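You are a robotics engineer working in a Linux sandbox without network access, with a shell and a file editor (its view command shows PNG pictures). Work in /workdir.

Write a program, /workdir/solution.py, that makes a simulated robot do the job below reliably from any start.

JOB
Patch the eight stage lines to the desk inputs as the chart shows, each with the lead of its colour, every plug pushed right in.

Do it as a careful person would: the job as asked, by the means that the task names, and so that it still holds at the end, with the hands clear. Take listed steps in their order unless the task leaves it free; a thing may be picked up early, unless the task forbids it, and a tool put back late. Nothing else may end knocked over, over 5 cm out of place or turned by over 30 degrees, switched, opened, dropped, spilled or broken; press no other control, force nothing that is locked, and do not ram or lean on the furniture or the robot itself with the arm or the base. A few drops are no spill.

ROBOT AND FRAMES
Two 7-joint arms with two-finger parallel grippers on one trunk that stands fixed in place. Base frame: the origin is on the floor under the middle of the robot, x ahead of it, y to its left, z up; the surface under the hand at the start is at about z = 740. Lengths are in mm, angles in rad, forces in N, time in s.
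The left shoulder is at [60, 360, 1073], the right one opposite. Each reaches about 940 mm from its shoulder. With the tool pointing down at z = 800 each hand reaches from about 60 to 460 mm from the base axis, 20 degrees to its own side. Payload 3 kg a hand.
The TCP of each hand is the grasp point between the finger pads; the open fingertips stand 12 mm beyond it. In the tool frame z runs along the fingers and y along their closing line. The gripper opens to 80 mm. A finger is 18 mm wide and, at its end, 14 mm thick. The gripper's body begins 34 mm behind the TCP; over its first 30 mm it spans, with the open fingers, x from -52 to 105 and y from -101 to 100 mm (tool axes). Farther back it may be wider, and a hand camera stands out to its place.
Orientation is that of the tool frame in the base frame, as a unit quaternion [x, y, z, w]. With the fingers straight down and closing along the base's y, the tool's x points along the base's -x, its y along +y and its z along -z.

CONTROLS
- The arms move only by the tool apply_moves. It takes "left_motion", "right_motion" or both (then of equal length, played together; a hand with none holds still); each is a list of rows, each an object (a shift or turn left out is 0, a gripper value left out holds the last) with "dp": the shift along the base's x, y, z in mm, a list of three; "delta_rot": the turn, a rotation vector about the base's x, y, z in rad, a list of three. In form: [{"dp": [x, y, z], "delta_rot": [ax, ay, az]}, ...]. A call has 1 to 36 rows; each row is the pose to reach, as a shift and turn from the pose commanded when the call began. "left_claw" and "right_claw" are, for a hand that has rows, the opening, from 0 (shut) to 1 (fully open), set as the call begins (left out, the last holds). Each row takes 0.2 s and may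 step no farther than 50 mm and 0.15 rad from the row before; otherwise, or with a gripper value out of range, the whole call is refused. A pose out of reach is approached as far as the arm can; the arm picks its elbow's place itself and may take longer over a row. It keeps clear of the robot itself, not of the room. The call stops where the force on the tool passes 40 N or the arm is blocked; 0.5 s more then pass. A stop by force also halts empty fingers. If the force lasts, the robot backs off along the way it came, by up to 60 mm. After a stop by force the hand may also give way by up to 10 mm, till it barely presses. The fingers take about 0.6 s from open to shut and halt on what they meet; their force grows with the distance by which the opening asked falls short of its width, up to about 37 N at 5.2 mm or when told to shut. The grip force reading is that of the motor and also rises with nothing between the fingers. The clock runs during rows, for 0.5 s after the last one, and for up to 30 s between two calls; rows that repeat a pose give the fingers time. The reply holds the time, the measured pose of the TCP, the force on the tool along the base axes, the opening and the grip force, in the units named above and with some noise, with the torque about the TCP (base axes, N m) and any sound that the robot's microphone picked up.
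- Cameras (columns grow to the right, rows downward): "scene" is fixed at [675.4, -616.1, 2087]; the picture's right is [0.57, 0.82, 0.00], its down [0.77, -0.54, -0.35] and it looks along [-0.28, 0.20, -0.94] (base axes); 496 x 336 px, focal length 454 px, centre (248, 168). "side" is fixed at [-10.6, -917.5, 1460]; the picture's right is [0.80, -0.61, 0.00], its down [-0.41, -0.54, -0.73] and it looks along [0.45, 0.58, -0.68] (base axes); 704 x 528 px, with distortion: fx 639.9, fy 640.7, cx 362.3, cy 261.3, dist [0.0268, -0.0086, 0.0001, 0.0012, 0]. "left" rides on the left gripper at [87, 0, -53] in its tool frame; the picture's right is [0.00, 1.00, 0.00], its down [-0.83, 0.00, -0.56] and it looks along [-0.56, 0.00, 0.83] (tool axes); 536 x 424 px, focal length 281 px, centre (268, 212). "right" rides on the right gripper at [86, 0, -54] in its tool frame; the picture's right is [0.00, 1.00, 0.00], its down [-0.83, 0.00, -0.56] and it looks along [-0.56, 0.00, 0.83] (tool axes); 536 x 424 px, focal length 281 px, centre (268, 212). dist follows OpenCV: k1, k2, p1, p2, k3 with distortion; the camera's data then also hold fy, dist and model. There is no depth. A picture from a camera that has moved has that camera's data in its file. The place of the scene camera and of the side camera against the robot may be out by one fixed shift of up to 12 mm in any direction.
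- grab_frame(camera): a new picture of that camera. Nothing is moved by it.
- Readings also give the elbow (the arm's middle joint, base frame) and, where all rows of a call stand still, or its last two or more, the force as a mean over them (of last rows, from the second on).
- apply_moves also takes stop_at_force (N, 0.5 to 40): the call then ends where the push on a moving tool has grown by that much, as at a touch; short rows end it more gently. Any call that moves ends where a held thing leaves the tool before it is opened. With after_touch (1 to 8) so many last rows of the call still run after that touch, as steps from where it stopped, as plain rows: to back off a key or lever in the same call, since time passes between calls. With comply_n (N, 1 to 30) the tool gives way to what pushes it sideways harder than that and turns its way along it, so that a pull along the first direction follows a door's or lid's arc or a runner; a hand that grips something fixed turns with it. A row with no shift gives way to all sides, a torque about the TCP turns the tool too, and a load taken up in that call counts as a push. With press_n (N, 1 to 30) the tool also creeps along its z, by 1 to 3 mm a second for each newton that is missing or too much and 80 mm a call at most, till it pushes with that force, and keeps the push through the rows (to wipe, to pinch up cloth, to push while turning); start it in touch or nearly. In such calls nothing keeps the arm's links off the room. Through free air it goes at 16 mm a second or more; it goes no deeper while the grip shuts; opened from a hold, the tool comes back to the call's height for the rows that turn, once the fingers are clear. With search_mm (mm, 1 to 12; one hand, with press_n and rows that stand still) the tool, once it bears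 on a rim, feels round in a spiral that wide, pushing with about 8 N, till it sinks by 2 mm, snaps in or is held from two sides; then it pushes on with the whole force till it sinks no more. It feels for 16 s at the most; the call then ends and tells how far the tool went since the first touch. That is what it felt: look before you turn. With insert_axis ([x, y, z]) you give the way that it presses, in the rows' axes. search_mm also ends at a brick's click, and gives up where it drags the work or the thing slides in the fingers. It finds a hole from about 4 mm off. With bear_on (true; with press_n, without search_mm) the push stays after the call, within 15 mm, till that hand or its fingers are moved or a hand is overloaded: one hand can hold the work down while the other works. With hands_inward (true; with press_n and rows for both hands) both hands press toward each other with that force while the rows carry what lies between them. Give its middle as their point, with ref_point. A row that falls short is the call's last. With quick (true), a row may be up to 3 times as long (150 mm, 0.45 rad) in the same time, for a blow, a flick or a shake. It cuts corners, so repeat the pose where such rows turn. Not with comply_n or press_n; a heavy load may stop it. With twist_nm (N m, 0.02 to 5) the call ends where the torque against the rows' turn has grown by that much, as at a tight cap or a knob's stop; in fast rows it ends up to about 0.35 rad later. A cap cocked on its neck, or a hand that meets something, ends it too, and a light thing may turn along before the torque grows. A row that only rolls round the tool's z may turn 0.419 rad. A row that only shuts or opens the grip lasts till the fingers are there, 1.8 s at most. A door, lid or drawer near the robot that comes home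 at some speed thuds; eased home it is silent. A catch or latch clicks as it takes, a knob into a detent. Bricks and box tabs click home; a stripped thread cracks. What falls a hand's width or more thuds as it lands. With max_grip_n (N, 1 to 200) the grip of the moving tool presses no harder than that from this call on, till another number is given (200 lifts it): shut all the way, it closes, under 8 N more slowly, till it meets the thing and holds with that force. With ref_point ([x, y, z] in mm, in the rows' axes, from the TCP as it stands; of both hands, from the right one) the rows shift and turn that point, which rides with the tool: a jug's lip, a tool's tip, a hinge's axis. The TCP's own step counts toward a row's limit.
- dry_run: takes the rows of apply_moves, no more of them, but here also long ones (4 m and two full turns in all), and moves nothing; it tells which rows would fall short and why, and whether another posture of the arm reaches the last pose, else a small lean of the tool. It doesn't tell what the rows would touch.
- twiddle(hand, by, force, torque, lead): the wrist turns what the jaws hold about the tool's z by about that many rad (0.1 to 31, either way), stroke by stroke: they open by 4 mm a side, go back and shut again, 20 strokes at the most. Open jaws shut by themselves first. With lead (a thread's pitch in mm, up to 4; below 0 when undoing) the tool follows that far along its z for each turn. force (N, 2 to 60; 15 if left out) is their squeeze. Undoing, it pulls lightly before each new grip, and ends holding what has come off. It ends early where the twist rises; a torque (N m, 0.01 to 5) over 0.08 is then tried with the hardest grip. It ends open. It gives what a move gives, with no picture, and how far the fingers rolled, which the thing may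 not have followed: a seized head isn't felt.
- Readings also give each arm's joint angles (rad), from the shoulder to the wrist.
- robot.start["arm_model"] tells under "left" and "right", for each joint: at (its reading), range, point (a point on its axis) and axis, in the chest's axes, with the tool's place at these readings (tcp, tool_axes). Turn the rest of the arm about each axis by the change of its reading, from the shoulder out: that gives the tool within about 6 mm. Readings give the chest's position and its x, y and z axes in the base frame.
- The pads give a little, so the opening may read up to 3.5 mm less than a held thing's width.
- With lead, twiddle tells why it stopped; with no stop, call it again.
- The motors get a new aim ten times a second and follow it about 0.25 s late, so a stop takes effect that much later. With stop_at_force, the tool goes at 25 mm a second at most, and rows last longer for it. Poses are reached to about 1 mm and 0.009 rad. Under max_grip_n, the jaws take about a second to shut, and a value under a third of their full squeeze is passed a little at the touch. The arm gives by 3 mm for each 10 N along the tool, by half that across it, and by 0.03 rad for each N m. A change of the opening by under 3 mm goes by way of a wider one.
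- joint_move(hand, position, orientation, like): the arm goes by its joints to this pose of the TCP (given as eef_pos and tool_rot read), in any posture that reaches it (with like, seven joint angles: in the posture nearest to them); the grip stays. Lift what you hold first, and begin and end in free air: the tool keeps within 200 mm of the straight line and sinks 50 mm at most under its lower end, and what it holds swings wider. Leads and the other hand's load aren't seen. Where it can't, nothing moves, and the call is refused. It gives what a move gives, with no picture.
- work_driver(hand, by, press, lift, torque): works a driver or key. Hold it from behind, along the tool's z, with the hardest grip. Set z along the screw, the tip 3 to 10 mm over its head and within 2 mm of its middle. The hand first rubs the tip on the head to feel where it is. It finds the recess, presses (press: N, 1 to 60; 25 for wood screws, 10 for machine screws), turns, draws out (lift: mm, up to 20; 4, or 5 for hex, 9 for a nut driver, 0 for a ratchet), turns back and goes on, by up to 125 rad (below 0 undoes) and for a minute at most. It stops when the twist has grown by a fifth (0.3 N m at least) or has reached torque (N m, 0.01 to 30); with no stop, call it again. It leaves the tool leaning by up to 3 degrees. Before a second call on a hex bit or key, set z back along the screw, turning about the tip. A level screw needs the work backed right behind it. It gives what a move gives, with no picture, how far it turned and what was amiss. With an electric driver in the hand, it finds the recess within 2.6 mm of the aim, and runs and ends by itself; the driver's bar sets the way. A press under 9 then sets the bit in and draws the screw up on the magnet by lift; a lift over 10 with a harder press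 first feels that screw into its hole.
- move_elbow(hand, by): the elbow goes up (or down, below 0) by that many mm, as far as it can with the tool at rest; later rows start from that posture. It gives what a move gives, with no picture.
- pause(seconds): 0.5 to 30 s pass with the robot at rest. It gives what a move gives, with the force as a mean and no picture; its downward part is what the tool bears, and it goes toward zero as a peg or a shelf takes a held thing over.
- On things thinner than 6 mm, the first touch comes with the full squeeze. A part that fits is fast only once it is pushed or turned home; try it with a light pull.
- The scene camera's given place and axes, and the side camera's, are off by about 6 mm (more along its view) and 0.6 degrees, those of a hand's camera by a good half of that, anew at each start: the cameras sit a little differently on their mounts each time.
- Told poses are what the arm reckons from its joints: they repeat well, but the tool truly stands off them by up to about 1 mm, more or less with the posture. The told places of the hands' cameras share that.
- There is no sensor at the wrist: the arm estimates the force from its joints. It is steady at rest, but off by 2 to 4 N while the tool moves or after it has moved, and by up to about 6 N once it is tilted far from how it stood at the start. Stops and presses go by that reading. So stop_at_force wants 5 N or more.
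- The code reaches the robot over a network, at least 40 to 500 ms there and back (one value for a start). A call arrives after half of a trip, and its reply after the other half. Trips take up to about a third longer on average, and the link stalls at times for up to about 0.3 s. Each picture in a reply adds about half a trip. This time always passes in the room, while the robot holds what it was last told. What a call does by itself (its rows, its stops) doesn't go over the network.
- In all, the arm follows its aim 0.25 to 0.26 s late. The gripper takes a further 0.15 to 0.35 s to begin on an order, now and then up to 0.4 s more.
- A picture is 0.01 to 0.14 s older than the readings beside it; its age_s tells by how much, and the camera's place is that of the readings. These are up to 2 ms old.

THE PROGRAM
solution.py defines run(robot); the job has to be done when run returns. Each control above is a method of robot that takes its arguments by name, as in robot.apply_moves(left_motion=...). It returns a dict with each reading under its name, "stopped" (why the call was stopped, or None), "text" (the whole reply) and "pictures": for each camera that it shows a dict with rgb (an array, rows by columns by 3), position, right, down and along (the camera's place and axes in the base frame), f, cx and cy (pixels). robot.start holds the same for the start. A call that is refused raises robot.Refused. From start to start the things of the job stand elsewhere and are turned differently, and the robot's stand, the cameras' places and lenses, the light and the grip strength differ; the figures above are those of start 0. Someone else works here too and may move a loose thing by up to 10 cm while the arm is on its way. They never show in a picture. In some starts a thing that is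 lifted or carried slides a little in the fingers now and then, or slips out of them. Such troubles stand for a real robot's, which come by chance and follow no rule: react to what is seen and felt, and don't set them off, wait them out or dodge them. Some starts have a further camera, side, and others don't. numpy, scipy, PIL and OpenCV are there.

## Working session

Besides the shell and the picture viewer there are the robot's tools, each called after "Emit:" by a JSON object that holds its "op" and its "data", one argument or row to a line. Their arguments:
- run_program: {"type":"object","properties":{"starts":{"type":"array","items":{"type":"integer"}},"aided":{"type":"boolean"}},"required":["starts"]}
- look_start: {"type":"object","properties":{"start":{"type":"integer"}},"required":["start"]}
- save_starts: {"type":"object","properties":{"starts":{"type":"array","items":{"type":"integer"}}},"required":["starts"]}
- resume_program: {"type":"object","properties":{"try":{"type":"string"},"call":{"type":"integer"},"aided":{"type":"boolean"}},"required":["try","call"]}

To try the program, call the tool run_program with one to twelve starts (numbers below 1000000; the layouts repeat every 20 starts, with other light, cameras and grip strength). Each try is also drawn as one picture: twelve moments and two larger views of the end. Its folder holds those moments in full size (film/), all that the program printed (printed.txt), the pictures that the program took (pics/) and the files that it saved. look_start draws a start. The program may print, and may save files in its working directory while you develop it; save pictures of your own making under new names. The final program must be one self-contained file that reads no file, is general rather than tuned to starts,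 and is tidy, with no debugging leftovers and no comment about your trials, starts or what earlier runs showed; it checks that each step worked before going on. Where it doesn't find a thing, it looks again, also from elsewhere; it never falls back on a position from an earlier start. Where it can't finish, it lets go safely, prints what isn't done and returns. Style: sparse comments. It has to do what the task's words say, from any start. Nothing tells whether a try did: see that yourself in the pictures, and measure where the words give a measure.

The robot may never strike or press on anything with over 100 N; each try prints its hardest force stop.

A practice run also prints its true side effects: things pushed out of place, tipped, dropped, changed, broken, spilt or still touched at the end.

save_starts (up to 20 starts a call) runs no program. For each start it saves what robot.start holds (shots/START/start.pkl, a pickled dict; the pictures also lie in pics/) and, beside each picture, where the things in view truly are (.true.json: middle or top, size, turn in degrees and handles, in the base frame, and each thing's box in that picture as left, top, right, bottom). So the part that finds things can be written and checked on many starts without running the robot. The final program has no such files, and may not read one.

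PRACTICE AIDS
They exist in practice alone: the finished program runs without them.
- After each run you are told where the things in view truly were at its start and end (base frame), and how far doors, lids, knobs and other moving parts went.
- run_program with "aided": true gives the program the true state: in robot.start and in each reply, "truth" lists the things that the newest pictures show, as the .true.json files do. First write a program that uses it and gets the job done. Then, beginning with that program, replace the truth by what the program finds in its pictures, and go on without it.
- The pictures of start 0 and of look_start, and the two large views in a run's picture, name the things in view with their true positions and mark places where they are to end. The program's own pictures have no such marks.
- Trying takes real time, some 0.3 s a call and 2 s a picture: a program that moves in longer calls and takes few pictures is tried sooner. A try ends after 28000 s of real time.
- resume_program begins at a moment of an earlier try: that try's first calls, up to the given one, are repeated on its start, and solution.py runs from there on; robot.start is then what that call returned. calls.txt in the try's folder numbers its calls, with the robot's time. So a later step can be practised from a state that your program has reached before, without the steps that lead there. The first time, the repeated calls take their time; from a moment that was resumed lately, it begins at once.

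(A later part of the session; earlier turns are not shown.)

```bash
cd /workdir; cat src/d_job.py
```

```text
LANE_X = -125.0
CARRY_Z, CLEAR_Z, CROSS_Z = 360.0, 170.0, 145.0
LIGHT_GRIP, FULL_GRIP = 12, 200
NEAR_YAW, FAR_YAW = -70, -70
TRAIL_X, WALL_AHEAD, LAY_YAW = -120.0, 40, -60
WORST_GRIP = 9.0
LOOSE = 4.0
LEADS = 8

Grip = namedtuple('Grip', 'cost pos rot yaw tilt roll skew back opening')


class Trouble(Exception):
    """A step did not work."""


class OutOfReach(Trouble):
    """A loose plug cannot be taken from where it is."""


def toward_camera(yaw):
    return -np.array([np.cos(np.radians(yaw)), np.sin(np.radians(yaw)), 0.0])


class Job:
    """Places are in the box's frame; a station is (place, yaw, tilt)."""

    def __init__(self, robot):
        self.robot = robot
        self.hand = Hand(robot, 'right')
        self.mount = np.zeros(6)
        self.box = self.desk = self.chart = self.lettering = None
        self.last_seen = {colour: [] for colour in PALETTE}
        self.seated = {}
        self.missed = []
        self.carrying = False

    def note(self, *what):
        pass

    # Moving

    def here(self):
        return self.box.local(self.hand.pos)

    def station(self):
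        x, y, z = self.hand.rot[:, 0] @ self.box.axes
        return self.here(), (np.degrees(np.arctan2(-y, -x)) + 135) % 360 - 135, np.degrees(np.arcsin(z))

    def pose(self, place, yaw, tilt=0.0):
        return eased(self.box.world(place), self.box.tool(yaw, tilt))

    def route(self, *stations):
        """Poses from here through the stations, turning the wrist by way of the yaws between."""
        poses, last = [], np.r_[self.station()]
        for station in stations:
            goal = np.r_[tuple(station)]
            count = int(np.ceil(max(np.linalg.norm((goal - last)[:3]) / 140, abs(goal[3] - last[3]) / 24, 1)))
            poses += [self.pose(p[:3], p[3], p[4]) for p in np.linspace(last, goal, count + 1)[1:]]
            last = goal
        return poses

    def move(self, *poses, **options):
        if not self.hand.go(*poses, **options):
            raise Trouble('the arm did not get there')

    def creep(self, *stations, limit=8):
        """Go slowly; False where something holds the hand back."""
        return self.hand.go(*self.route(*stations), stop_at_force=limit)

    def fly(self, goal, yaw, tilt=0.0, **options):
        """Take the empty hand to a station by way of a level above the leads."""
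        if self.here()[2] < CLEAR_Z - 15:
            self.rise()
        over = np.r_[goal[:2], max(goal[2], CLEAR_Z)]
        self.move(*self.route((over, yaw, tilt)), **options)
        if goal[2] < over[2] and not self.creep((goal, yaw, tilt), limit=14):
            raise Trouble('the hand met something on its way down')

    def rise(self):
        """Lift the empty hand; where a lead has caught on it, sink, step aside and turn to shed it."""
        (x, y, _), yaw, _ = self.station()
        for ahead, swing, limit in ((0, 0, 5), (0, 45, 6), (0, 95, 6), (0, -45, 6), (45, 0, 6), (-35, 0, 6), (10, 0, 25)):
            if ahead or swing:
                self.note('snag', self.look(), [], self.here())
                aside = [x, y, max(self.here()[2] - 25, 62)] + ahead * toward_camera(yaw)
                self.creep((aside, np.clip(yaw + swing, -95, 190), np.clip(ahead / 3, -10, 15)), limit=7)
            place, now, tilt = self.station()
            if self.creep((np.r_[place[:2], max(place[2], CLEAR_Z)], now, tilt), limit=limit):
                return

    def unwind(self):
        """Bring the elbow back over the shoulder if the arm has wound itself round."""
        if abs(self.hand.read('joint angles')[2]) > 1.2:
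            self.fly([-70, np.clip(self.here()[1], -100, 100), 280], 0)
            bearing = float(np.arctan2(*(self.hand.pos - SHOULDER)[1::-1]))
            self.hand.swing_to(self.hand.pos, self.hand.rot, [bearing / 2, -0.4, bearing / 2, 2.5, 0.0, 1.0, bearing])

    # Seeing

    def look(self):
        return View(self.hand.picture(), self.mount)

    def survey(self):
        """Find the box and the leads, calibrate the hand camera and read the chart."""
        Hand(self.robot, 'left').go(([330, 560, 1130], tool(0)))
        for y in (-280, -140, -420, -280):
            self.hand.go(([410, y, 1100], tool(0)))
            view = self.look()
            score, self.box = find_box(view, [500, y])
            if score > 0.5 and self.measure(view):
                break
        else:
            raise Trouble('the patch box is not in sight')
        for place, tilt in (([0, 0, 205], -22), ([-30, 40, 230], -18), ([20, -40, 190], -28), ([-40, 0, 260], -10)):
            self.fly(place, 0, tilt)
            self.chart = read_chart(self.look())
            if self.chart:
                return
        raise Trouble('the chart cannot be read')

    def measure(self, first_view):
        views = [first_view]
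        for station in (([20, 0, 110], 0, 15), ([0, 60, 110], -60, 0), ([10, 230, 170], 0, 20),
                        ([0, 90, 95], 90, 0), ([0, -70, 95], 90, 0), ([10, -230, 170], 0, 20)):
            self.move(*self.route(station), opening=80)
            views.append(self.look())
        mount, box, error = calibrate(views, self.box)
        self.note('survey', error, mount, box.origin)
        if error > 0.8:
            return False
        self.mount, self.box, self.desk = mount, box, box
        self.lettering = panel_lettering(views, box)
        for colour in PALETTE:
            found = [p for view, y in ((views[3], 240), (views[6], -240))
                     for p in self.plugs_in([view], colour, [-20, y, BOARD], 220)]
            self.last_seen[colour] = sorted(found, key=lambda p: -p.score)[:2]
        return True

    def box_in(self, view):
        """The box as this view shows it; if it has been shifted, that is its place from now on."""
        shown = panel_print(view, self.box)[1].mean()
        if shown < 0.45:
            return self.box
        like, box = match_panel(view, self.box, self.lettering, 7, np.arange(-2.5, 2.6, 0.5))
        if like < 0.2 and shown > 0.75:
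            like, box = match_panel(view, self.box, self.lettering, 130, np.arange(-40, 41, 2))
        self.note('    box', round(shown, 2), round(like, 2), self.box.local(box.origin), round(box.yaw - self.box.yaw, 2))
        if like < 0.3:
            return self.box
        if np.linalg.norm(box.world(JACKS) - self.box.world(JACKS), axis=1).max() > 4:
            self.box = box
            self.note('BOX MOVED', self.desk.local(box.origin), box.yaw - self.desk.yaw)
        return box

    def clearance(self, points, others=()):
        """Least distance from points to the box, the plugs in it, the chart and some loose plugs."""
        x, y, z = self.desk.local(points).T
        gap = np.maximum((CHART_FOOT - x) * np.cos(CHART_LEAN) + (z - BOARD) * np.sin(CHART_LEAN), np.abs(y) - CHART_END)
        x, y, z = self.box.local(points).T
        gap = np.minimum(gap, np.max([np.abs(x) - BOX_SIDE, np.abs(y) - BOX_END, z + 1], 0))
        for jack in self.seated:
            beside = np.hypot(x - JACKS[jack, 0], y - JACKS[jack, 1]) - BARREL_R
            gap = np.minimum(gap, np.maximum(beside, z - (BOOT_END - SHAFT_END)))
        for plug in others:
            s = np.clip((points - plug.tip) @ plug.axis, 0, BOOT_END)
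            radius = np.where((s > SHAFT_END - 4) & (s < BARREL_END + 4), BARREL_R, SHAFT_R)
            gap = np.minimum(gap, np.linalg.norm(points - plug.at(s), axis=1) - radius)
        return gap.min()

    def plugs_in(self, views, colour, around, half, **options):
        """Loose plugs of a colour that the views show, best first."""
        good = []
        for plug in find_plugs(views, self.box.world(around), half, colour, **options):
            feat, brighter = barrel_colour(views[-1], plug)
            shade = {'white': brighter > 0.3, 'grey': brighter < 0.42}.get(colour, True)
            in_sight = self.clearance(np.linspace(plug.middle, views[-1].pos, 80)) > 1
            if plug.score > 0.42 and colour_misfit(feat, colour) < 1 and shade and in_sight:
                good.append(plug)
        return good

    def misses(self, plug):
        return sum(np.linalg.norm(plug.middle - spot) < 12 for spot in self.missed)

    def find_lead(self, colour):
        """The plug of a loose lead that is the easier to take."""
        spots = [(LANE_X, 150), (LANE_X, -100), (0, 250), (0, -250), (40, 0), (LANE_X, 330), (LANE_X, -300)]
        if self.last_seen[colour]:
            spots.insert(0, self.box.local(np.mean([p.middle for p in self.last_seen[colour]], 0))[:2])
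        for x, y in spots:
            self.fly([np.clip(x + 40, -90, 40), y, CLEAR_Z], 0, 25, opening=80)
            view = self.look()
            self.box_in(view)
            found = (self.plugs_in([view], colour, [x, y, BOARD], 240)
                     or self.plugs_in([view], colour, [x, y, BOARD], 240, slopes=(0.25, 0.5))
                     or [p for p in self.plugs_in([view], colour, [0, 0, 0], BOX_END) if self.over_box(self.box.local(p.middle))])
            found = [p for p in found if self.misses(p) < 2][:2]
            self.note('lead', view, found)
            if found:
                self.last_seen[colour] = found
                return min(found, key=lambda p: self.grips(p)[0].cost + 6 * self.misses(p) - 8 * p.score
                           + abs(self.box.local(p.middle)[0]) / 100)
        raise Trouble('the lead is not in sight')

    def find_partner(self, colour, anchor):
        """The loose plug of a lead whose other plug is in the anchor jack."""
        def merit(plug):
            place = self.box.local(plug.middle)
            within = 30 < np.linalg.norm((place - JACKS[anchor])[:2]) < 280 and place[0] > BOARD_EDGE - 38
            return within * (plug.score - 0.25 * (place[0] > -BOX_SIDE) - 0.1 * self.misses(plug))

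        y = JACKS[anchor, 1]
        for place, yaw in (([-90, y + 110, CLEAR_Z], 0), ([-90, y - 60, CLEAR_Z], 0), ([-110, y + 120, CLEAR_Z], 90),
                           ([60, y, CLEAR_Z + 30], 0)):
            self.fly(place, yaw, 25, opening=80)
            view = self.look()
            self.box_in(view)
            for level in (BOARD, 0):
                found = self.plugs_in([view], colour, [place[0] - 35, y, level], 300, slopes=(0.05, 0.4, 0.8), count=8)
                found = [p for p in found if merit(p) > 0.3]
                self.note('partner', view, found)
                if found:
                    return max(found, key=merit)
        raise OutOfReach('the second plug is not in sight')

    def inspect(self, jacks, enough):
        """How far the plug in each of these jacks stands out of it; None where no view shows it."""
        views, lifts = [], {}
        for jack in jacks:
            for yaw in (0, -45, 45, 90, -85, 140, None):
                evidence, lift = standing_out(views, self.box.world(JACKS[jack]), self.seated[jack])
                if evidence > enough * (2 if lift > LOOSE else 1) or yaw is None:
                    break
                self.fly(JACKS[jack] + 85 * toward_camera(yaw) + CLEAR_Z * UP, yaw, 5, opening=80)
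                views.append(self.look())
                self.box_in(views[-1])
                self.note('inspect', views[-1], [])
            lifts[jack] = lift if evidence else None
            self.note('    stands', JACK_NAMES[jack], round(evidence, 2), lift)
        return lifts

    # Handling

    @staticmethod
    def over_box(place, margin=0):
        return abs(place[0]) < BOX_SIDE + margin and abs(place[1]) < BOX_END + margin

    def grips(self, plug, others=()):
        """Ways to grip a plug with the camera on the cable's side, best first."""
        axis = plug.axis @ self.box.axes
        heading = np.degrees(np.arctan2(-axis[1], -axis[0]))
        slope = np.degrees(np.arcsin(axis[2]))
        ground = 0.0 if self.over_box(self.box.local(plug.middle)) else BOARD
        grips = []
        for skew, droop, roll in product((0, -15, 15, -30, 30), (0, -6, 12, 26, 42), (0, -4, 4, -8, 8, -14, 14, -21, 21)):
            yaw, tilt = (heading + skew + 125) % 360 - 125, min(slope, 30) - droop
            rot = self.box.tool(yaw, tilt, roll)
            aim = plug.at(GRIP_AT) - rot[:, 2] * (PAD_DEPTH - 1.5)
            for opening in (42, 26, 21) if not skew else (46,):
                fingers = FINGER_POINTS[opening] @ rot.T
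                x, _, z = self.desk.local(aim + fingers).T
                least = max(ground + 0.8 - (z + BOARD_THICKNESS * (x < BOARD_EDGE)).min(), 0)
                for back in (least, least + 1.2, least + 2.5):
                    pos = aim - rot[:, 2] * back
                    body = pos + HAND_POINTS @ rot.T
                    room = min(self.clearance(body), self.box.local(body)[:, 2].min() - BOARD - 8)
                    cost = (3 * max(1.5 - room, 0) + 2 * max(3 - self.clearance(pos + fingers, others), 0)
                            + max(back - 1.5, 0) ** 2 * 0.35 + max(218 - wrist_room(pos - 20 * rot[:, 2], rot), 0) / 5
                            + abs(skew) / 14 + 0.6 * (skew > 0) + abs(droop) / 14 + abs(roll) / 10
                            + max(42 - opening, 0) / 25 + max(yaw - 170, -100 - yaw, 0) / 12)
                    grips.append(Grip(cost, pos, rot, yaw, tilt, roll, skew, back, opening))
                    if room > 1.5:
                        break
            if grips[0].cost < 0.1:
                break
        return sorted(grips, key=lambda g: g.cost)

    def pick(self, plug):
        """Grip a plug lightly, after a close look from its side and one along it."""
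        colour, place = plug.colour, self.box.local(plug.middle)
        self.missed.append(plug.middle)
        grip = self.grips(plug)[0]
        above = self.box.local(grip.pos) + 115 * UP
        self.fly(above, grip.yaw - np.copysign(75, grip.yaw), -5, opening=42)
        side = self.look()
        self.note('side', side, [])
        if not self.creep((above, grip.yaw, np.clip(grip.tilt, 0, 15)), limit=10):
            raise Trouble('the hand met something above the plug')
        view = self.look()
        around = np.r_[place[:2], 0 if self.over_box(place) else BOARD]
        lifts = (-BOARD_THICKNESS, 0, 10) if place[0] < BOARD_EDGE + 25 else (0, 10)
        for views in ([side, view], [view], [side]):
            near = self.plugs_in(views, colour, around, 60, slopes=(0, 0.14, 0.3, 0.55, 0.8),
                                 lifts=lifts if len(views) > 1 else (0,), count=4)
            near = [p for p in near if np.linalg.norm((p.middle - plug.middle)[:2]) < 22 and p.axis @ plug.axis > 0.5]
            if near:
                break
        self.note('pick', view, near)
        if not near:
            raise Trouble('the plug is not where it was seen')
        plug = near[0]
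        others = [p for p in find_plugs([view], self.box.world(around), 70)
                  if p.score > 0.52 and np.linalg.norm((p.middle - plug.middle)[:2]) > 14]
        yaw = self.station()[1]
        for grip in [g for g in self.grips(plug, others) if g.cost < WORST_GRIP and abs(g.yaw - yaw) < 65][:15]:
            way = [eased(grip.pos + 90 * UP, grip.rot), eased(grip.pos - 50 * grip.rot[:, 2], grip.rot),
                   (grip.pos - 20 * grip.rot[:, 2], grip.rot), (grip.pos, grip.rot)]
            if self.hand.can_reach(*way):
                break
        else:
            self.note('no grip', self.grips(plug, others)[0])
            raise OutOfReach('the plug lies where the hand cannot grip it')
        self.note('grip', round(grip.cost, 1), self.box.local(grip.pos), np.array(grip[3:]), len(others))
        self.hand.go(*way, opening=grip.opening, stop_at_force=12)
        if np.linalg.norm(self.hand.measured()[0] - grip.pos) > 4:
            raise OutOfReach('the hand met something above the plug')
        if not self.hand.go(opening=0, max_grip_n=LIGHT_GRIP):
            self.hand.shift(UP, opening=0, hold=5)
        self.check_hold()
        self.carrying = True
        self.missed.clear()

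    def check_hold(self):
        if not 11 < self.hand.read('gripper_width') < 16:
            raise Trouble('no plug between the fingers')

    def wall_spot(self, colour):
        """Where along the box's near wall this lead's plugs are swung upright."""
        return min(JACKS[self.chart[colour][1], 1] + WALL_AHEAD, 132)

    def in_lane(self, colour):
        """For the other loose leads that lie in the lane ahead of this one's spot: (nearest y, colour)."""
        points = [(self.box.local(plug.at(s)), other) for other, plugs in self.last_seen.items() if other != colour
                  for plug in plugs for s in (0, BOOT_END)]
        return sorted((y, other) for (x, y, _), other in points if x < LANE_X + 35 and y > self.wall_spot(colour) - 70)

    def lay_out(self, colour):
        """Lift the whole lead, and trail its other plug along the lane before the box."""
        y = self.wall_spot(colour)
        land = max(min([y + 290, 400] + [ahead - 45 for ahead, _ in self.in_lane(colour)]), y + 140)
        (x0, y0, _), yaw, _ = self.station()
        self.last_seen[colour] = []
        self.move(*self.route(([x0, y0, CARRY_Z], yaw, 0)), step=35)
        self.move(*self.route(([LANE_X, y0, CARRY_Z], yaw, 0), ([TRAIL_X, land, CARRY_Z], LAY_YAW, 0)), hold=2)
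        self.check_hold()
        self.note('hanging')
        arc = [([TRAIL_X, land + (y - land) * t, z], LAY_YAW, 0) for t, z in ((0.1, 265), (0.35, 225), (0.7, 150), (0.93, 95))]
        self.move(*self.route(*arc), step=30)
        self.check_hold()
        self.note('laid')

    def bring_round(self, y):
        """Lift a lead's second plug high enough for the hand to turn clear of the cable, and turn it."""
        (x0, y0, _), yaw, tilt = self.station()
        top = np.array([LANE_X - 10, np.clip(y0, y - 90, y + 75), 155])
        if not self.hand.shift(30 * UP, stop_at_force=8):
            raise Trouble('the lead is caught')
        for higher, swing in ((0, 10), (25, 45), (0, -35)):
            if (self.creep((top + higher * UP, np.clip(yaw + swing, -95, 200), tilt))
                    and self.creep(([top[0], (top[1] + y) / 2, 140 + higher], 0.25 * yaw, 28), ([top[0], y, 100], 0, 36))):
                return self.check_hold()
            self.note('snag', self.look(), [], self.here())
            self.check_hold()
            self.creep(([(x0 + top[0]) / 2, top[1], 80], yaw, tilt), limit=12)
        raise Trouble('the lead is caught')

    def upright(self, y):
        """Swing the plug upright in the fingers, with its tip against the box's near wall."""
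        tip = np.array([-BOX_SIDE - SHAFT_R, y, -16.0])
        poses = []
        for t in (0, 0, 0.15, 0.3, 0.45, 0.6, 0.75, 0.88, 1):
            lean, rot = np.radians(50 - 48.5 * t), self.box.tool(0, 40 - 44 * t)
            pad = tip + GRIP_AT * np.array([-np.sin(lean), 0, np.cos(lean)]) - [0 if poses else 14, 0, 0]
            poses.append((self.box.world(pad) - PAD_DEPTH * rot[:, 2], rot))
        self.move(*self.route((self.box.local(poses[0][0]) + [-8, 0, 40], 0, 36)), poses[0], stop_at_force=10)
        self.check_hold()
        self.note('at wall')
        self.move(*poses[1:], hold=1, stop_at_force=14)
        self.note('upright')
        self.hand.shift(self.box.axes @ [-6, 0, 0], hold=3, opening=0, max_grip_n=FULL_GRIP)
        self.check_hold()

    def look_at_held(self):
        """One picture, as a view in the tool's frame and as a view of the room."""
        self.check_hold()
        picture = self.hand.picture()
        return View({**picture, **self.hand.camera}, self.mount), View(picture, self.mount)

    def insert(self, colour, jack, tethered):
        yaw = NEAR_YAW if JACKS[jack, 0] < 0 else FAR_YAW
        level = CROSS_Z if tethered else 80
        (x0, y0, _), yaw0, _ = self.station()
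        held = [self.look_at_held()[0]]
        way = [([x0, y0 if tethered else JACKS[jack, 1], level], yaw0, 0), (JACKS[jack] + level * UP, yaw, 0)]
        if tethered:
            way.insert(1, ([10, JACKS[self.chart[colour][1], 1] + 55, level], yaw0, 0))
        if not self.creep(*way):
            raise Trouble('the lead is caught')
        for _ in range(2):
            if self.creep((JACKS[jack] + 84 * UP, yaw, 0), limit=12):
                break
        reach = None
        self.hand.heard('snap')
        for attempt in range(4):
            in_hand, view = self.look_at_held()
            plug = held_plug(held + [in_hand], colour, reach)
            self.note('held', in_hand, [plug], plug.tip, round(np.degrees(plug.axis[0]), 1))
            if plug.score < 0.2 or not 46 < plug.tip[2] < 78:
                raise Trouble('the plug does not stand right in the fingers')
            rot = self.box.tool(yaw)
            rot = turn(np.cross(rot @ plug.axis, UP)) @ rot
            mouth = self.box_in(view).world(JACKS[jack]) - rot @ plug.tip
            self.hand.go((mouth + 7 * UP, rot), hold=1, stop_at_force=14)
            self.hand.go((mouth - 12 * UP, rot), stop_at_force=10)
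            depth = mouth[2] - self.hand.measured()[0][2]
            self.note('entered', round(depth, 1))
            if depth < 8.5 and attempt >= 2:
                self.hand.go(hold=2, press_n=18, search_mm=5, insert_axis=[0, 0, -1])
                depth, mouth[:2] = mouth[2] - self.hand.pos[2] - max(depth, 0), self.hand.pos[:2]
            if depth >= 8.5:
                return self.push_home(mouth, rot, colour, jack)
            reach, held = plug.tip[2] - depth if -4 < depth and attempt < 2 else None, []
            self.move((mouth + 16 * UP, rot))
        raise Trouble('the plug does not find its jack')

    def push_home(self, mouth, rot, colour, jack):
        for push in (37, 41, 45):
            blocked = not self.hand.go((mouth - push * UP, rot), step=4, hold=1, stop_at_force=30)
            snapped = self.hand.heard('snap')
            if snapped or blocked:
                break
        travel = mouth - self.hand.measured()[0]
        self.note('pushed', snapped, -travel @ rot, self.hand.read('force'))
        if not snapped and travel[2] < 25:
            raise Trouble('the plug does not go in')
        self.seated[jack] = colour
        self.release()

    def release(self):
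        """Let go of a seated plug, and lift the hand out from among the leads."""
        pos, rot = np.r_[self.hand.pos[:2], self.hand.measured()[0][2]], self.hand.rot
        self.carrying = False
        self.hand.go((pos, rot), opening=20, hold=3)
        self.hand.go((pos + 28 * UP, rot), (pos + 45 * UP + 12 * rot[:, 0], rot), stop_at_force=8)
        self.rise()

    def take_seated(self, jack, lift=0.0):
        """Grip the plug in a jack; False, with the hand clear again, if there is none."""
        self.fly(JACKS[jack] + 80 * UP, 90, opening=26)
        self.hand.go(self.pose(JACKS[jack] + (GRIP_AT + 4 - SHAFT_END + lift) * UP, 90), stop_at_force=20)
        self.hand.go(opening=0, max_grip_n=FULL_GRIP)
        if 11 < self.hand.read('gripper_width') < 23:
            return True
        self.release()
        return False

    def press_home(self, jack, lift):
        self.note('PRESS', JACK_NAMES[jack], lift)
        if self.take_seated(jack, lift):
            self.hand.shift(-(lift + 9) * UP, stop_at_force=24)
            self.release()
        else:
            del self.seated[jack]

    def pull_out(self, jack):
        self.note('PULL', JACK_NAMES[jack])
        there = self.take_seated(jack)
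        del self.seated[jack]
        if not there:
            raise Trouble('the jack is empty')
        self.carrying = True
        place = self.here()
        self.hand.go(*self.route(*[(place + z * UP, yaw, 0) for z, yaw in ((8, 70), (18, 100), (30, 75), (45, 90))]), hold=3)
        self.hand.heard('pop')
        self.check_hold()
        place, yaw, _ = self.station()
        if not self.creep((place + 90 * UP, yaw, 0), ([LANE_X, place[1], 260], yaw, 0)):
            raise Trouble('the lead is caught')

    def let_go(self):
        """Put down in the lane whatever is held, and lift the hand clear."""
        (x, y, z), yaw, _ = self.station()
        if self.carrying and self.hand.read('gripper_width') > 2 and z > 15:
            level = max(z, 120) if self.over_box([x, y], 15) else z
            spot = [LANE_X, np.clip(y + 50, -130, 250)]
            for station in (([x, y, level], yaw, 0), (spot + [level], yaw, 0), (spot + [20], np.clip(yaw, 0, 100), 0)):
                self.creep(station, limit=12)
        self.carrying = False
        self.hand.go(opening=26, hold=4)
        self.rise()

    # The job

    def secure(self, jacks, enough):
        """Look at these plugs, and press in again those that stand out; the jacks that stay in doubt."""
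        for attempt in range(3):
            lifts = self.inspect(jacks, enough)
            jacks = [jack for jack, lift in lifts.items() if (lift is None and not attempt) or (lift or 0) > LOOSE]
            if attempt < 2:
                for jack in jacks:
                    self.press_home(jack, lifts[jack] or 0.0)
                jacks = [jack for jack in jacks if jack in self.seated]
        return jacks

    def done(self, colour):
        return all(jack in self.seated for jack in self.chart[colour])

    def plug_one(self, colour, afresh):
        """Put the lead's next plug in; afresh, take out the one that is in and lay the lead out again."""
        far, near = self.chart[colour]
        anchor = next((jack for jack in (near, far) if jack in self.seated), None)
        tethered = anchor is not None and not afresh
        self.unwind()
        if tethered:
            self.pick(self.find_partner(colour, anchor))
            self.bring_round(self.wall_spot(colour))
        elif anchor is None:
            self.pick(self.find_lead(colour))
            self.lay_out(colour)
        else:
            self.pull_out(anchor)
            self.lay_out(colour)
        if tethered or anchor is None:
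            self.upright(self.wall_spot(colour))
        jack = far if tethered and anchor == near else near
        self.insert(colour, jack, tethered)
        self.note('in', JACK_NAMES[jack])
        self.unwind()
        self.secure(list(self.seated) if self.hand.heard('pop') else [jack], 0.3)

    def patch(self, colour):
        stuck = 0
        for _ in range(7):
            if self.done(colour):
                return
            try:
                self.plug_one(colour, afresh=stuck >= 2)
                stuck = 0
            except (Trouble, self.robot.Refused) as trouble:
                self.note('TROUBLE', self.look(), [], trouble)
                stuck = stuck % 2 + (0 if self.carrying else 2 if isinstance(trouble, OutOfReach) else 1)
                self.let_go()
                if self.hand.heard('pop'):
                    self.secure(list(self.seated), 0.3)

    def next_colour(self, todo):
        """From right to left, but first a lead that lies where that one is to be laid out."""
        colour = max(todo, key=lambda c: self.chart[c][1])
        return next((other for y, other in self.in_lane(colour) if other in todo and y < JACKS[self.chart[colour][1], 1] + 240), colour)

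    def work(self):
        """Patch all leads; returns the jacks whose plugs may not be right in."""
        self.survey()
        doubtful = []
        for _ in range(3):
            todo = [colour for colour in PALETTE if not self.done(colour)]
            while todo and len(self.seated) < 2 * LEADS:
                colour = self.next_colour(todo)
                todo.remove(colour)
                self.note('=====', colour)
                self.missed.clear()
                self.patch(colour)
            self.note('===== inspection')
            doubtful = self.secure(sorted(self.seated), 0.7)
            if all(map(self.done, PALETTE)) or ONCE:
                break
        self.note('end', self.look(), [])
        self.fly([-60, 0, 280], 0, opening=80)
        return doubtful


ONCE = True


def run(robot):
    job = Job(robot)
    try:
        for jack in job.work():
            print(f'Not done: the plug in jack {JACK_NAMES[jack]} may not be right in.')
    except (Trouble, robot.Refused) as trouble:
        print(f'Gave up: {trouble}.')
        if job.chart:
            job.let_go()
    left = [colour for colour in PALETTE if not (job.chart and job.done(colour))]
    print(f'Not done: the {", ".join(left)} lead.' if left else 'All eight leads are patched.')
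```

```bash
cd /workdir; cat src/c_hand.py
```

```text
class Hand:
    """One arm, with the pose that it was last told to take."""

    def __init__(self, robot, side):
        self.robot, self.side = robot, side
        self.reply = robot.start
        self.sounds = ''
        self.pos, self.rot = self.measured()
        camera = robot.start['pictures'].get(side) or self.picture()
        self.camera = {name: np.array(camera[name]) @ self.rot for name in ('right', 'down', 'along')}
        self.camera['position'] = (camera['position'] - self.pos) @ self.rot

    def read(self, name):
        return self.reply[f'{self.side}_{name}']

    def measured(self):
        return np.array(self.read('eef_pos'), float), Rotation.from_quat(self.read('tool_rot')).as_matrix()

    def steps(self, poses, step):
        out, (pos, rot) = [], (self.pos, self.rot)
        for goal, goal_rot in poses:
            shift, swing = np.asarray(goal, float) - pos, turn_between(rot, goal_rot)
            count = int(np.ceil(max(np.linalg.norm(shift) / step, np.linalg.norm(swing) / 0.145, 1e-6)))
            out += [(pos + shift * k / count, turn(swing * k / count) @ rot) for k in range(1, count + 1)]
            pos, rot = out[-1]
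        return out

    def rows(self, poses):
        rows = [{'dp': (p - self.pos).tolist(), 'delta_rot': turn_between(self.rot, r).tolist()} for p, r in poses]
        return {f'{self.side}_motion': rows}

    def can_reach(self, *poses):
        return 'fall short' not in self.robot.dry_run(**self.rows(poses))['text']

    def go(self, *poses, step=48.0, hold=0, opening=None, **options):
        """Move through the poses; False if the hand was stopped or stayed far from the last one."""
        todo = self.steps(poses or [(self.pos, self.rot)], step)
        todo += todo[-1:] * hold
        if opening is not None:
            options[f'{self.side}_claw'] = opening / 80
        for first in range(0, len(todo), 36):
            part = todo[first:first + 36]
            self.reply = self.robot.apply_moves(**self.rows(part), **options)
            self.sounds += self.reply['text'].partition('heard')[2]
            self.pos, self.rot = part[-1]
            pos, rot = self.measured()
            off, loaded = np.linalg.norm(pos - self.pos), np.linalg.norm(self.read('force')) > 5
            failed = self.reply['stopped'] or off > 12 or np.linalg.norm(turn_between(rot, self.rot)) > 0.15
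            if failed or 'press_n' in options or 'out of reach' in self.reply['text'] or (off > 3 and not loaded):
                self.pos, self.rot = pos, rot
            if failed:
                return False
        return True

    def heard(self, sound):
        """Whether there was such a sound since this was last asked."""
        there = sound in self.sounds
        self.sounds = self.sounds.replace(sound, '')
        return there

    def shift(self, by, **options):
        return self.go((self.pos + by, self.rot), **options)

    def swing_to(self, pos, rot, like):
        try:
            self.reply = self.robot.joint_move(hand=self.side, position=list(map(float, pos)), like=like,
                                               orientation=Rotation.from_matrix(rot).as_quat().tolist())
        except self.robot.Refused:
            return
        self.pos, self.rot = self.measured()

    def picture(self):
        return self.robot.grab_frame(camera=self.side)['pictures'][self.side]


def block_points(x, y, z):
    axes = [np.linspace(a, b, int(np.ceil(abs(b - a) / 11)) + 1) for a, b in (x, y, z)]
    return np.stack(np.meshgrid(*axes), -1).reshape(-1, 3)


HAND_POINTS = np.vstack([block_points((-32, 32), (-101, 101), (-34, -58)),
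                         block_points((-52, -32), (-17, 17), (-34, -70)),
                         block_points((68, 105), (-18, 18), (-36, -70))])
SHOULDER = np.array([60.0, -360.0, 1073.0])


def finger_points(opening):
    inner = opening / 2
    one = np.vstack([block_points((-9, 9), (inner, inner + 14), (-9, 12)),
                     block_points((-10, 10), (inner + 10, inner + 26), (-22, -34))])
    return np.vstack([one, one * [1, -1, 1]])


FINGER_POINTS = {opening: finger_points(opening) for opening in (21, 26, 42, 46)}


def wrist_room(pos, rot):
    """Distance from the shoulder to the wrist; the elbow folds no further than to about 215."""
    arm = pos - 210 * rot[:, 2] - SHOULDER
    along = arm @ rot[:, 2]
    return np.hypot(along, np.sqrt(max(arm @ arm - along ** 2, 0)) - 88)


def eased(pos, rot):
    """The pose, with the wrist leaned away from the shoulder where the arm would be folded up."""
    axis = np.cross(UP, unit((pos - SHOULDER) * [1, 1, 0]))
    for lean in np.radians(np.arange(0, 31, 2.0)):
        leaned = turn(axis * lean) @ rot
        if wrist_room(pos, leaned) > 226:
            break
    return pos, leaned
```

```bash
cd /workdir; cat src/b_see.py; cat src/z_debug.py; cat ev.sh sl.sh; ls runs | tail -40; ls tmp
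```

```text
def name_colours(rgb):
    """Names for eight colours that are the palette in some order, and the worst misfit."""
    seen, known = opponent(rgb), opponent(list(PALETTE.values()))
    seen, known = seen - seen.mean(0), known - known.mean(0)
    seen[:, 1:] *= known[:, 1:].std() / max(seen[:, 1:].std(), 1e-3)
    cost = np.linalg.norm(seen[:, None] - known, axis=-1)
    rows, columns = linear_sum_assignment(cost ** 2)
    return [list(PALETTE)[k] for k in columns], cost[rows, columns].max()


def read_chart(view):
    """Read the chart's diagram; returns {colour: (stage jack, desk jack)} or None."""
    light = view.feat[..., 0]
    paper = cv2.GaussianBlur(cv2.dilate(light, np.ones((61, 61))), (0, 0), 15)
    up, right = view.axes[2, :2], -view.axes[1, :2]
    dots = np.float32([[0.1 + 0.1146 * k, v] for v in (0.309, 0.691) for k in range(8)])
    for depth in (0.75, 0.95, 0.55, 1.15):
        dark = cv2.morphologyEx((light < paper - depth).astype(np.uint8), cv2.MORPH_OPEN, np.ones((3, 3)))
        for outline in cv2.findContours(dark, cv2.RETR_LIST, cv2.CHAIN_APPROX_NONE)[0]:
            hull = cv2.convexHull(outline)
            quad = cv2.approxPolyDP(hull, 0.02 * cv2.arcLength(hull, True), True)[:, 0].astype(np.float32)
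            if len(quad) != 4 or cv2.contourArea(quad) < 5000:
                continue
            order = [np.argmax(quad @ (unit(right) * a + unit(up) * b)) for a, b in ((-1, 1), (1, 1), (1, -1), (-1, -1))]
            if len(set(order)) < 4:
                continue
            warp = cv2.getPerspectiveTransform(np.float32([[0, 0], [1, 0], [1, 1], [0, 1]]), quad[order])
            spots = np.clip(cv2.perspectiveTransform(dots[None], warp)[0], 0, np.array(light.shape[::-1]) - 1)
            rgb = np.array([cv2.getRectSubPix(view.rgb, (3, 3), tuple(map(float, s))).mean((0, 1)) for s in spots])
            (stage, misfit_a), (desk, misfit_b) = name_colours(rgb[:8]), name_colours(rgb[8:])
            if max(misfit_a, misfit_b) < 0.4:
                return {c: (stage.index(c), 8 + desk.index(c)) for c in PALETTE}
    return None


class Plug:
    """A plug's tip, and its axis from the tip toward the cable."""

    def __init__(self, tip, axis, score=0.0, colour=None):
        self.tip, self.axis, self.score, self.colour = np.array(tip, float), unit(axis), score, colour

    def at(self, s):
        return self.tip + np.multiply.outer(s, self.axis)

    @property
    def middle(self):
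        return self.at(50.0)


def plug_edges():
    """A plug's edges as (weight, sign, points); a point is (s, radius, angle, step in s, step in radius).

    The angle runs round the plug from the side that faces the camera. With a sign, the step must lead to brighter;
    an edge with a weight below 0 must not be there.
    """
    edges = []
    for side in (-90, 90):
        for first, last, r0, r1, weight, sign in (
                (36, 43, 7, 7, 1, 0), (44, 51, 7, 7, 1, 0), (53, 60, 7, 7, 1, 0), (31, 34, 7, 7, .5, 0),
                (4, 14, SHAFT_R, SHAFT_R, .8, 0), (16, 27, SHAFT_R, SHAFT_R, .8, 0), (66, 71, 4.2, 3.4, 1, 1),
                (-6, -2, SHAFT_R - 0.5, SHAFT_R - 0.5, -.6, 0)):
            edges.append((weight, sign, [(s, r, side, 0, 1) for s, r in np.linspace((first, r0), (last, r1), 4)]))
        edges.append((.4, 0, [(SHAFT_END, r, side, -1, 0) for r in (5, 5.5, 6, 6.5)]))
        edges.append((.7, 0, [(COLLAR_END, 7, side * a, 1, 0) for a in (.1, .25, .4, .55)]))
    edges.append((2, 1, [(BARREL_END, 4.6, a, -1, 0) for a in (-40, -15, 15, 40)]))
    edges.append((.7, 1, [(BOOT_END, 3.0, a, 1, 0) for a in (-15, -5, 5, 15)]))
    edges.append((.7, 0, [(0.3, r, 90, -1, 0) for r in (-1.2, -.4, .4, 1.2)]))
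    weight, sign, points = zip(*edges)
    return np.array(weight) / np.maximum(weight, 0).sum(), np.array(sign), np.array(points, float)


EDGE_WEIGHT, EDGE_SIGN, EDGE_POINTS = plug_edges()
BOOT_EDGES = EDGE_POINTS[:, 0, 0] == 66
HELD_WEIGHT = EDGE_WEIGHT * np.select([EDGE_POINTS[:, 0, 0] == s for s in (-6, 0.3, SHAFT_END, COLLAR_END)], [0, 0, 0, 2], 1)
SEATED_WEIGHT = EDGE_WEIGHT * np.select([EDGE_POINTS[:, 0, 0] <= SHAFT_END, EDGE_POINTS[:, 0, 0] == COLLAR_END], [0, 3], 1)
BARREL_POINTS = np.array([(s, 7, a) for s in (39, 45, 51, 57) for a in (-35, 0, 35)], float)


def on_plug(view, tips, axes, s, r, angle):
    """Points on the surface of each of several plugs, as the view's camera faces them."""
    side = unit(np.cross(axes, tips + 40 * axes - view.pos))
    face = np.cross(axes, side)
    a = np.radians(angle)
    local = np.stack([s, r * np.cos(a), r * np.sin(a)], -1)
    out = tips[:, None] + local.reshape(-1, 3) @ np.stack([axes, face, side], 1)
    return out.reshape((len(tips),) + local.shape)


def colour_misfit(feat, colour):
    """How far colours (as from opponent) are from a lead's colour in hue and strength; 1 is the limit."""
    want = opponent(PALETTE[colour])[1:]
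    size = np.linalg.norm(want)
    if size < 0.2:
        return np.linalg.norm(feat[..., 1:], axis=-1) / 0.3
    along, across = feat[..., 1:] @ want / size, feat[..., 1:] @ [-want[1], want[0]] / size
    hue = np.arctan2(across, along) / (0.3 if want[1] > 0.5 else 0.5)
    return np.hypot(hue, np.maximum(0.8 - along / size, 0) / 0.45)


def plug_scores(view, tips, axes, gap, colour=None, weight=EDGE_WEIGHT):
    """How well plugs at these poses fit the picture's edges, sampled `gap` to either side."""
    s, r, angle, ds, dr = np.moveaxis(EDGE_POINTS, -1, 0)
    inner, outer = (view.sample(on_plug(view, tips, axes, s + g * ds, r + g * dr, angle)) for g in (-gap, gap))
    step = (outer - inner).mean(2)
    size = np.linalg.norm(step * [1, 1.3, 1.3], axis=-1)
    size = np.where(EDGE_SIGN > 0, np.maximum(step[..., 0], 0) * 0.6, size)
    score = (size / (size + 0.2)) @ weight
    barrel = view.sample(on_plug(view, tips, axes, *BARREL_POINTS.T))
    score -= 0.25 * np.minimum(barrel.std(1) @ [0.6, 1, 1], 1)
    boot = inner[..., 0][:, BOOT_EDGES].mean((1, 2))
    score -= 0.5 * np.clip(0.3 - (barrel[..., 0].mean(1) - boot), 0, 0.5)
    if colour:
        score -= 0.15 * np.clip(colour_misfit(barrel, colour) - 0.6, 0, 1.5).mean(1)
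    return score


def refine_plug(views, plug, spread, floors, colour=None, rounds=7):
    """Climb to the best pose near a guess that rests on one of the floors; spread is (level, height, heading, slope)."""
    rng = np.random.default_rng(0)
    mean = np.r_[plug.at(45.0), np.arctan2(plug.axis[1], plug.axis[0]), np.arcsin(np.clip(plug.axis[2], -1, 1))]
    root = np.diag([spread[0], *spread]).astype(float)
    scale = np.linalg.norm(views[-1].pos - mean[:3]) / views[-1].f
    for k in range(rounds + 1):
        x = mean + rng.standard_normal((160, 5)) @ root.T if k < rounds else mean[None]
        axes = np.stack([np.cos(x[:, 3]) * np.cos(x[:, 4]), np.sin(x[:, 3]) * np.cos(x[:, 4]), np.sin(x[:, 4])], -1)
        tips = x[:, :3] - 45 * axes
        gap = max(2.0 - 0.3 * k, 1.4 * scale, 0.9)
        score = np.mean([plug_scores(v, tips, axes, gap, colour) for v in views], 0)
        lowest = tips[:, 2] + (np.outer(axes[:, 2], [2, SHAFT_END, BARREL_END]) - [SHAFT_R, BARREL_R, BARREL_R]).min(1)
        score -= np.minimum(0.02 * np.maximum(min(floors) - lowest - 0.7, 0), 0.2)
        score -= np.minimum(0.004 * np.abs(np.subtract.outer(lowest, floors)).min(1), 0.03)
        score -= 0.03 * np.abs(x[:, 4])
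        if k == rounds:
            return Plug(tips[0], axes[0], float(score[0]), colour)
        best = x[np.argsort(score)[-16:]]
        offsets = best - mean
        root = np.linalg.cholesky(0.6 * offsets.T @ offsets / len(best) + 0.12 * root @ root.T + 1e-10 * np.eye(5))
        mean = best.mean(0)


def peaks(image, floor, count, size):
    top = (image >= cv2.dilate(image, np.ones((size, size)))) & (image > floor)
    index = np.argwhere(top)
    return index[np.argsort(-image[top])[:count]]


def plug_seeds(view, centre, half, colour):
    """Spots of a level that look like a boot or a barrel, each with its distance from the plug's tip."""
    grid = plane_grid(centre, half, 1.5)
    feat = view.sample(grid)
    seen = view.inside(grid, 4)
    light = np.ascontiguousarray(feat[..., 0])

    def blur(image, mm):
        return cv2.GaussianBlur(image, (0, 0), mm / 1.5)

    boots = blur(cv2.morphologyEx(light, cv2.MORPH_BLACKHAT, cv2.getStructuringElement(cv2.MORPH_ELLIPSE, (9, 9))), 2.5)
    seeds = [(grid[i, j], 68.0) for i, j in peaks(boots * seen, 0.15, 60, 7)]
    if colour:
        match = blur(np.exp(-colour_misfit(feat, colour) ** 2).astype(np.float32), 4)
        if colour in ('white', 'grey'):
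            match *= np.clip(blur(light, 4) - blur(light, 14), 0, 0.5) * 2
        seeds += [(grid[i, j], 49.5) for i, j in peaks((match - 0.5 * blur(match, 14)) * seen, 0.1, 14, 7)]
    return seeds


def find_plugs(views, centre, half, colour=None, slopes=(0.05,), lifts=(0.0,), count=6):
    """Plugs whose tips rest on the level of `centre`, or by one of the lifts above it; best first."""
    centre, view = np.asarray(centre, float), views[-1]
    heading, lift = (a.ravel() for a in np.meshgrid(np.radians(np.arange(0, 360, 7.5)), lifts))
    seeds = plug_seeds(view, centre + [0, 0, BARREL_R], half, colour)
    guesses = []
    for slope in slopes:
        axes = np.stack([np.cos(heading) * np.cos(slope), np.sin(heading) * np.cos(slope), 0 * heading + np.sin(slope)], -1)
        rough = []
        for point, s in seeds:
            height = centre[2] + lift + max(BARREL_R + (s - SHAFT_END) * np.sin(slope), SHAFT_R + s * np.sin(slope))
            ray = point - view.pos
            tips = view.pos + np.outer((height - view.pos[2]) / ray[2], ray) - s * axes
            score = np.mean([plug_scores(v, tips, axes, 2.2, colour) for v in views], 0)
            k = np.argmax(score)
            rough.append(Plug(tips[k], axes[k], score[k]))
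        guesses += sorted(rough, key=lambda p: -p.score)[:count]
    spread = (1.8, 0.5, 0.07, 0.03) if len(views) == 1 else (1.8, 2.0, 0.07, 0.08)
    floors = centre[2] + np.minimum(lifts, 0)
    kept = []
    for plug in sorted((refine_plug(views, p, spread, floors, colour) for p in guesses), key=lambda p: -p.score):
        if all(np.linalg.norm(np.cross(plug.middle - other.middle, unit(other.middle - view.pos))) > 12 for other in kept):
            kept.append(plug)
    return kept


def barrel_colour(view, plug):
    """The barrel's colour (as from opponent) and how much brighter it is than its surroundings."""
    tips, axes = plug.tip[None], plug.axis[None]
    s, r, angle = BARREL_POINTS.T
    barrel = np.median(view.sample(on_plug(view, tips, axes, s, r, angle))[0], 0)
    around = view.sample(on_plug(view, tips, axes, s, r + 7 + angle / 20, np.where(np.arange(len(s)) % 2, 90, -90)))[0]
    return barrel, barrel[0] - np.percentile(around[:, 0], 70)


def held_plug(views, colour, reach=None):
    """The upright plug between the pads, from views in the tool's frame; reach is the tip's z where it was felt."""
    rng = np.random.default_rng(0)
    usual = np.array([1.4, 0.0, reach or GRIP_AT + 4.0, -0.04])
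    scatter = np.array([4.0, 1.5, 0.4, 0.06] if reach else [1.0, 1.5, 5.0, 0.045])
    s, angle = np.broadcast_arrays(np.add.outer(SHAFT_RINGS, [-1.3, 0, 1.3])[..., None], [-30.0, -10, 10, 30])
    mean, root = usual, np.diag(np.maximum(scatter, [1.8, 0, 0, 0.06]))
    for k in range(12):
        x = mean + rng.standard_normal((500, 4)) @ root.T
        axes = np.stack([np.sin(x[:, 3]), 0 * x[:, 3], -np.cos(x[:, 3])], -1)
        tips = x[:, :3] * [1, 1, 0] + [0, 0, PAD_DEPTH] - (x[:, 2:3] - PAD_DEPTH) * axes
        score = -0.015 * (((x - usual) / scatter) ** 2).sum(1)
        for view in views:
            light = view.sample(on_plug(view, tips, axes, s, SHAFT_R, angle))[..., 0].mean(-1)
            rings = np.maximum(np.minimum(light[..., 0], light[..., 2]) - light[..., 1], 0)
            edges = plug_scores(view, tips, axes, max(1.6 - 0.2 * k, 0.5), colour, HELD_WEIGHT)
            score += (edges + 0.1 * (rings / (rings + 0.1)).sum(1)) / len(views)
        best = np.argsort(score)[-40:]
        offsets = x[best] - mean
        root = np.linalg.cholesky(0.6 * offsets.T @ offsets / len(best) + 0.15 * root @ root.T)
        mean = x[best].mean(0)
    return Plug(tips[best].mean(0), axes[best].mean(0), float(score[best].mean()), colour)


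def standing_out(views, jack, colour):
    """How much evidence the views hold of a plug of this colour in the jack, and how far it stands out."""
    lifts = np.arange(-4, 24, 0.5)
    tips, axes = jack + np.outer(lifts - SHAFT_END, UP), np.tile(UP, (len(lifts), 1))
    total = np.zeros(len(lifts))
    for view in views:
        if view.inside(jack + np.outer([0, 55], UP), 12).all() and unit(view.pos - jack - 25 * UP)[2] < 0.87:
            score = plug_scores(view, tips, axes, 1.0, colour, SEATED_WEIGHT)
            total += score * (score.max() > 0.28)
    return total.max(), lifts[np.argmax(total)]


# ---- development wrapper ----
import pickle as _pk, time as _tm
np.set_printoptions(precision=1, suppress=True, linewidth=220)
_log = open('log.txt', 'w', buffering=1)
_state = {'n': 0, 'call': 0, 't0': _tm.time(), 'job': None}


class _Robot:
    def __init__(self, robot):
        self._r, self.start, self.Refused = robot, robot.start, robot.Refused

    def __getattr__(self, name):
        def call(**kw):
            o = getattr(self._r, name)(**kw)
            _state['call'] += 1
            if 'right_eef_pos' in o and name != 'grab_frame':
                extra = [l for l in o['text'].split('\n') if not l.startswith(('time', 'left_', 'right_', 'chest', 'right joints', 'left joints', 'stops so'))]
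                job = _state['job']
                p = np.array(o['right_eef_pos'])
                p = job.box.local(p) if job and job.box else p
                rows = len(kw.get('right_motion', []))
                print(f"    #{_state['call']} {name} t={o['time']:.1f} real={_tm.time() - _state['t0']:.0f} rows={rows} p={p} F={o['right_force']} w={o['right_gripper_width']} q={np.round(o['right_joint angles'], 1).tolist()}", *extra, file=_log)
            elif name == 'dry_run':
                print(f"    #{_state['call']} dry {o['text']}", file=_log)
            if 'truth' in o:
                _state['truth'] = o['truth']
            return o
        return call


def _note(self, *what):
    _state['job'] = self
    what = list(what)
    if len(what) > 1 and isinstance(what[1], View):
        _state['n'] += 1
        view, plugs = what[1], what[2]
        name = f"n{_state['n']:03d}_{what[0].replace(' ', '_')}"
        pic = dict(rgb=view.rgb, f=view.f, cx=view.centre[0] + .5, cy=view.centre[1] + .5, position=view.told_pos,
                   right=view.told_axes[:, 0], down=view.told_axes[:, 1], along=view.told_axes[:, 2])
        _pk.dump(dict(pictures={'right': pic}, mount=self.mount, box=(self.box.origin, self.box.yaw), pose=self.hand.measured(),
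                      plugs=[(p.tip, p.axis, p.score, p.colour) for p in plugs], seated=dict(self.seated), truth=_state.get('truth'),
                      width=self.hand.read('gripper_width')), open(name + '.pkl', 'wb'))
        im = view.rgb.copy()
        pr = np.array([(0, 2), (2, 3.175), (30, 3.175), (30, 7), (35, 7), (61, 7), (64, 4.5), (72, 3.3)], float)
        s, r = np.r_[pr[:, 0], pr[::-1, 0]], np.r_[pr[:, 1], -pr[::-1, 1]]
        for p in plugs:
            uv = view.project(on_plug(view, p.tip[None], p.axis[None], s, r, 90 + 0 * s)[0])
            cv2.polylines(im, [np.rint(uv * 16).astype(np.int32)], True, (255, 0, 255), 1, cv2.LINE_AA, 4)
        cv2.imwrite(name + '.jpg', im[:, :, ::-1])
        what[0:3] = [name, [(p.colour, self.box.local(p.middle).round() if what[0] != 'held' else '', 'hd', round(np.degrees(np.arctan2(-p.axis[1], -p.axis[0]))), 'sl', round(np.degrees(np.arcsin(p.axis[2]))), round(p.score, 2)) for p in plugs]]
    elif what[0] in _SIDE_NOTES and 'side' in self.robot.start['pictures']:
        _state['n'] += 1
        cv2.imwrite(f"n{_state['n']:03d}_side_{what[0].replace(' ', '_')}.jpg", self.robot.grab_frame(camera='side')['pictures']['side']['rgb'][:, :, ::-1])
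    print(*what, file=_log)


Job.note = _note
_run = run


import os as _os
_START = int(_os.getcwd().split('start')[-1]) if 'start' in _os.getcwd() else -1


def run(robot):
    globals().update(_VARIANTS.get(_START, {}))
    _run(_Robot(robot))
    print('real', round(_tm.time() - _state['t0']))


def _restore(robot, path, yaw):
    job = Job(_Robot(robot))
    o = _pk.load(open('/workdir/runs/' + path, 'rb'))
    job.mount, job.box, job.seated, job.yaw = o['mount'], Box(*o['box']), o['seated'], yaw
    job.chart = {'red': (0, 9), 'orange': (1, 8), 'yellow': (5, 11), 'green': (2, 12), 'blue': (4, 14), 'purple': (3, 10), 'white': (6, 15), 'grey': (7, 13)}
    _state['job'] = job
    return job
#!/bin/bash
# ev.sh run starts... : events only
r=$1; shift
for s in "$@"; do echo "--- $s"; grep -nE '^=====|TROUBLE|snag|^PRESS|^PULL|MOVED|^no grip|pop|thud|passed its limit|^entered -?[0-7]\.|pushed False' runs/${r}_start$s/log.txt | sed -E 's/apply_moves t=[0-9.]+ real=[0-9]+ //; s/ q=\[[^]]*\]//; s/\(the readings.*//; s/array//g; s/  */ /g; s/stopped in row ([0-9]+) \(right hand\): the force on the tool/stop\1/' | cut -c1-${W:-130} | awk '/=====/{printf "\n%s | ",$0; next}{printf "%s | ",$0}'; echo; done
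#!/bin/bash
# sl.sh run start from to : short log
sed -n "$3,$4p" runs/$1_start$2/log.txt | sed -E 's/apply_moves t=[0-9.]+ real=[0-9]+ rows=[0-9]+ //; s/\(the readings.*//; s/; the commanded.*//; s/array//g; s/  */ /g; s/stopped in row ([0-9]+) \(right hand\): the force on the tool/stop\1/; s/changed by as much as was asked/F/; s/\[ /[/g' | if [ -z "$Q" ]; then sed -E 's/ q=\[[^]]*\]//'; else cat; fi | cut -c1-${W:-200}
006_start17
006_start3
006_start4
007_start0
007_start13
007_start16
007_start3
008_start0
008_start13
008_start16
008_start3
009_start0
009_start13
009_start16
009_start3
010_start0
011_start0
011_start13
011_start16
011_start3
012_start16
013_start0
014_start16
015_start16
016_start0
016_start13
016_start16
016_start3
017_start0
017_start13
017_start16
017_start3
018_start20
018_start22
018_start24
018_start27
019_start20
019_start22
019_start24
019_start27
m_left0.png
m_left1.png
m_right0.png
m_right1.png
m_scene0.png
m_scene1.png
m_side0.png
m_side1.png
mock
o.png
o2.png
obs.py
src_011
src_016
src_017
x1.py
x2.py
x3.py
x4.py
```

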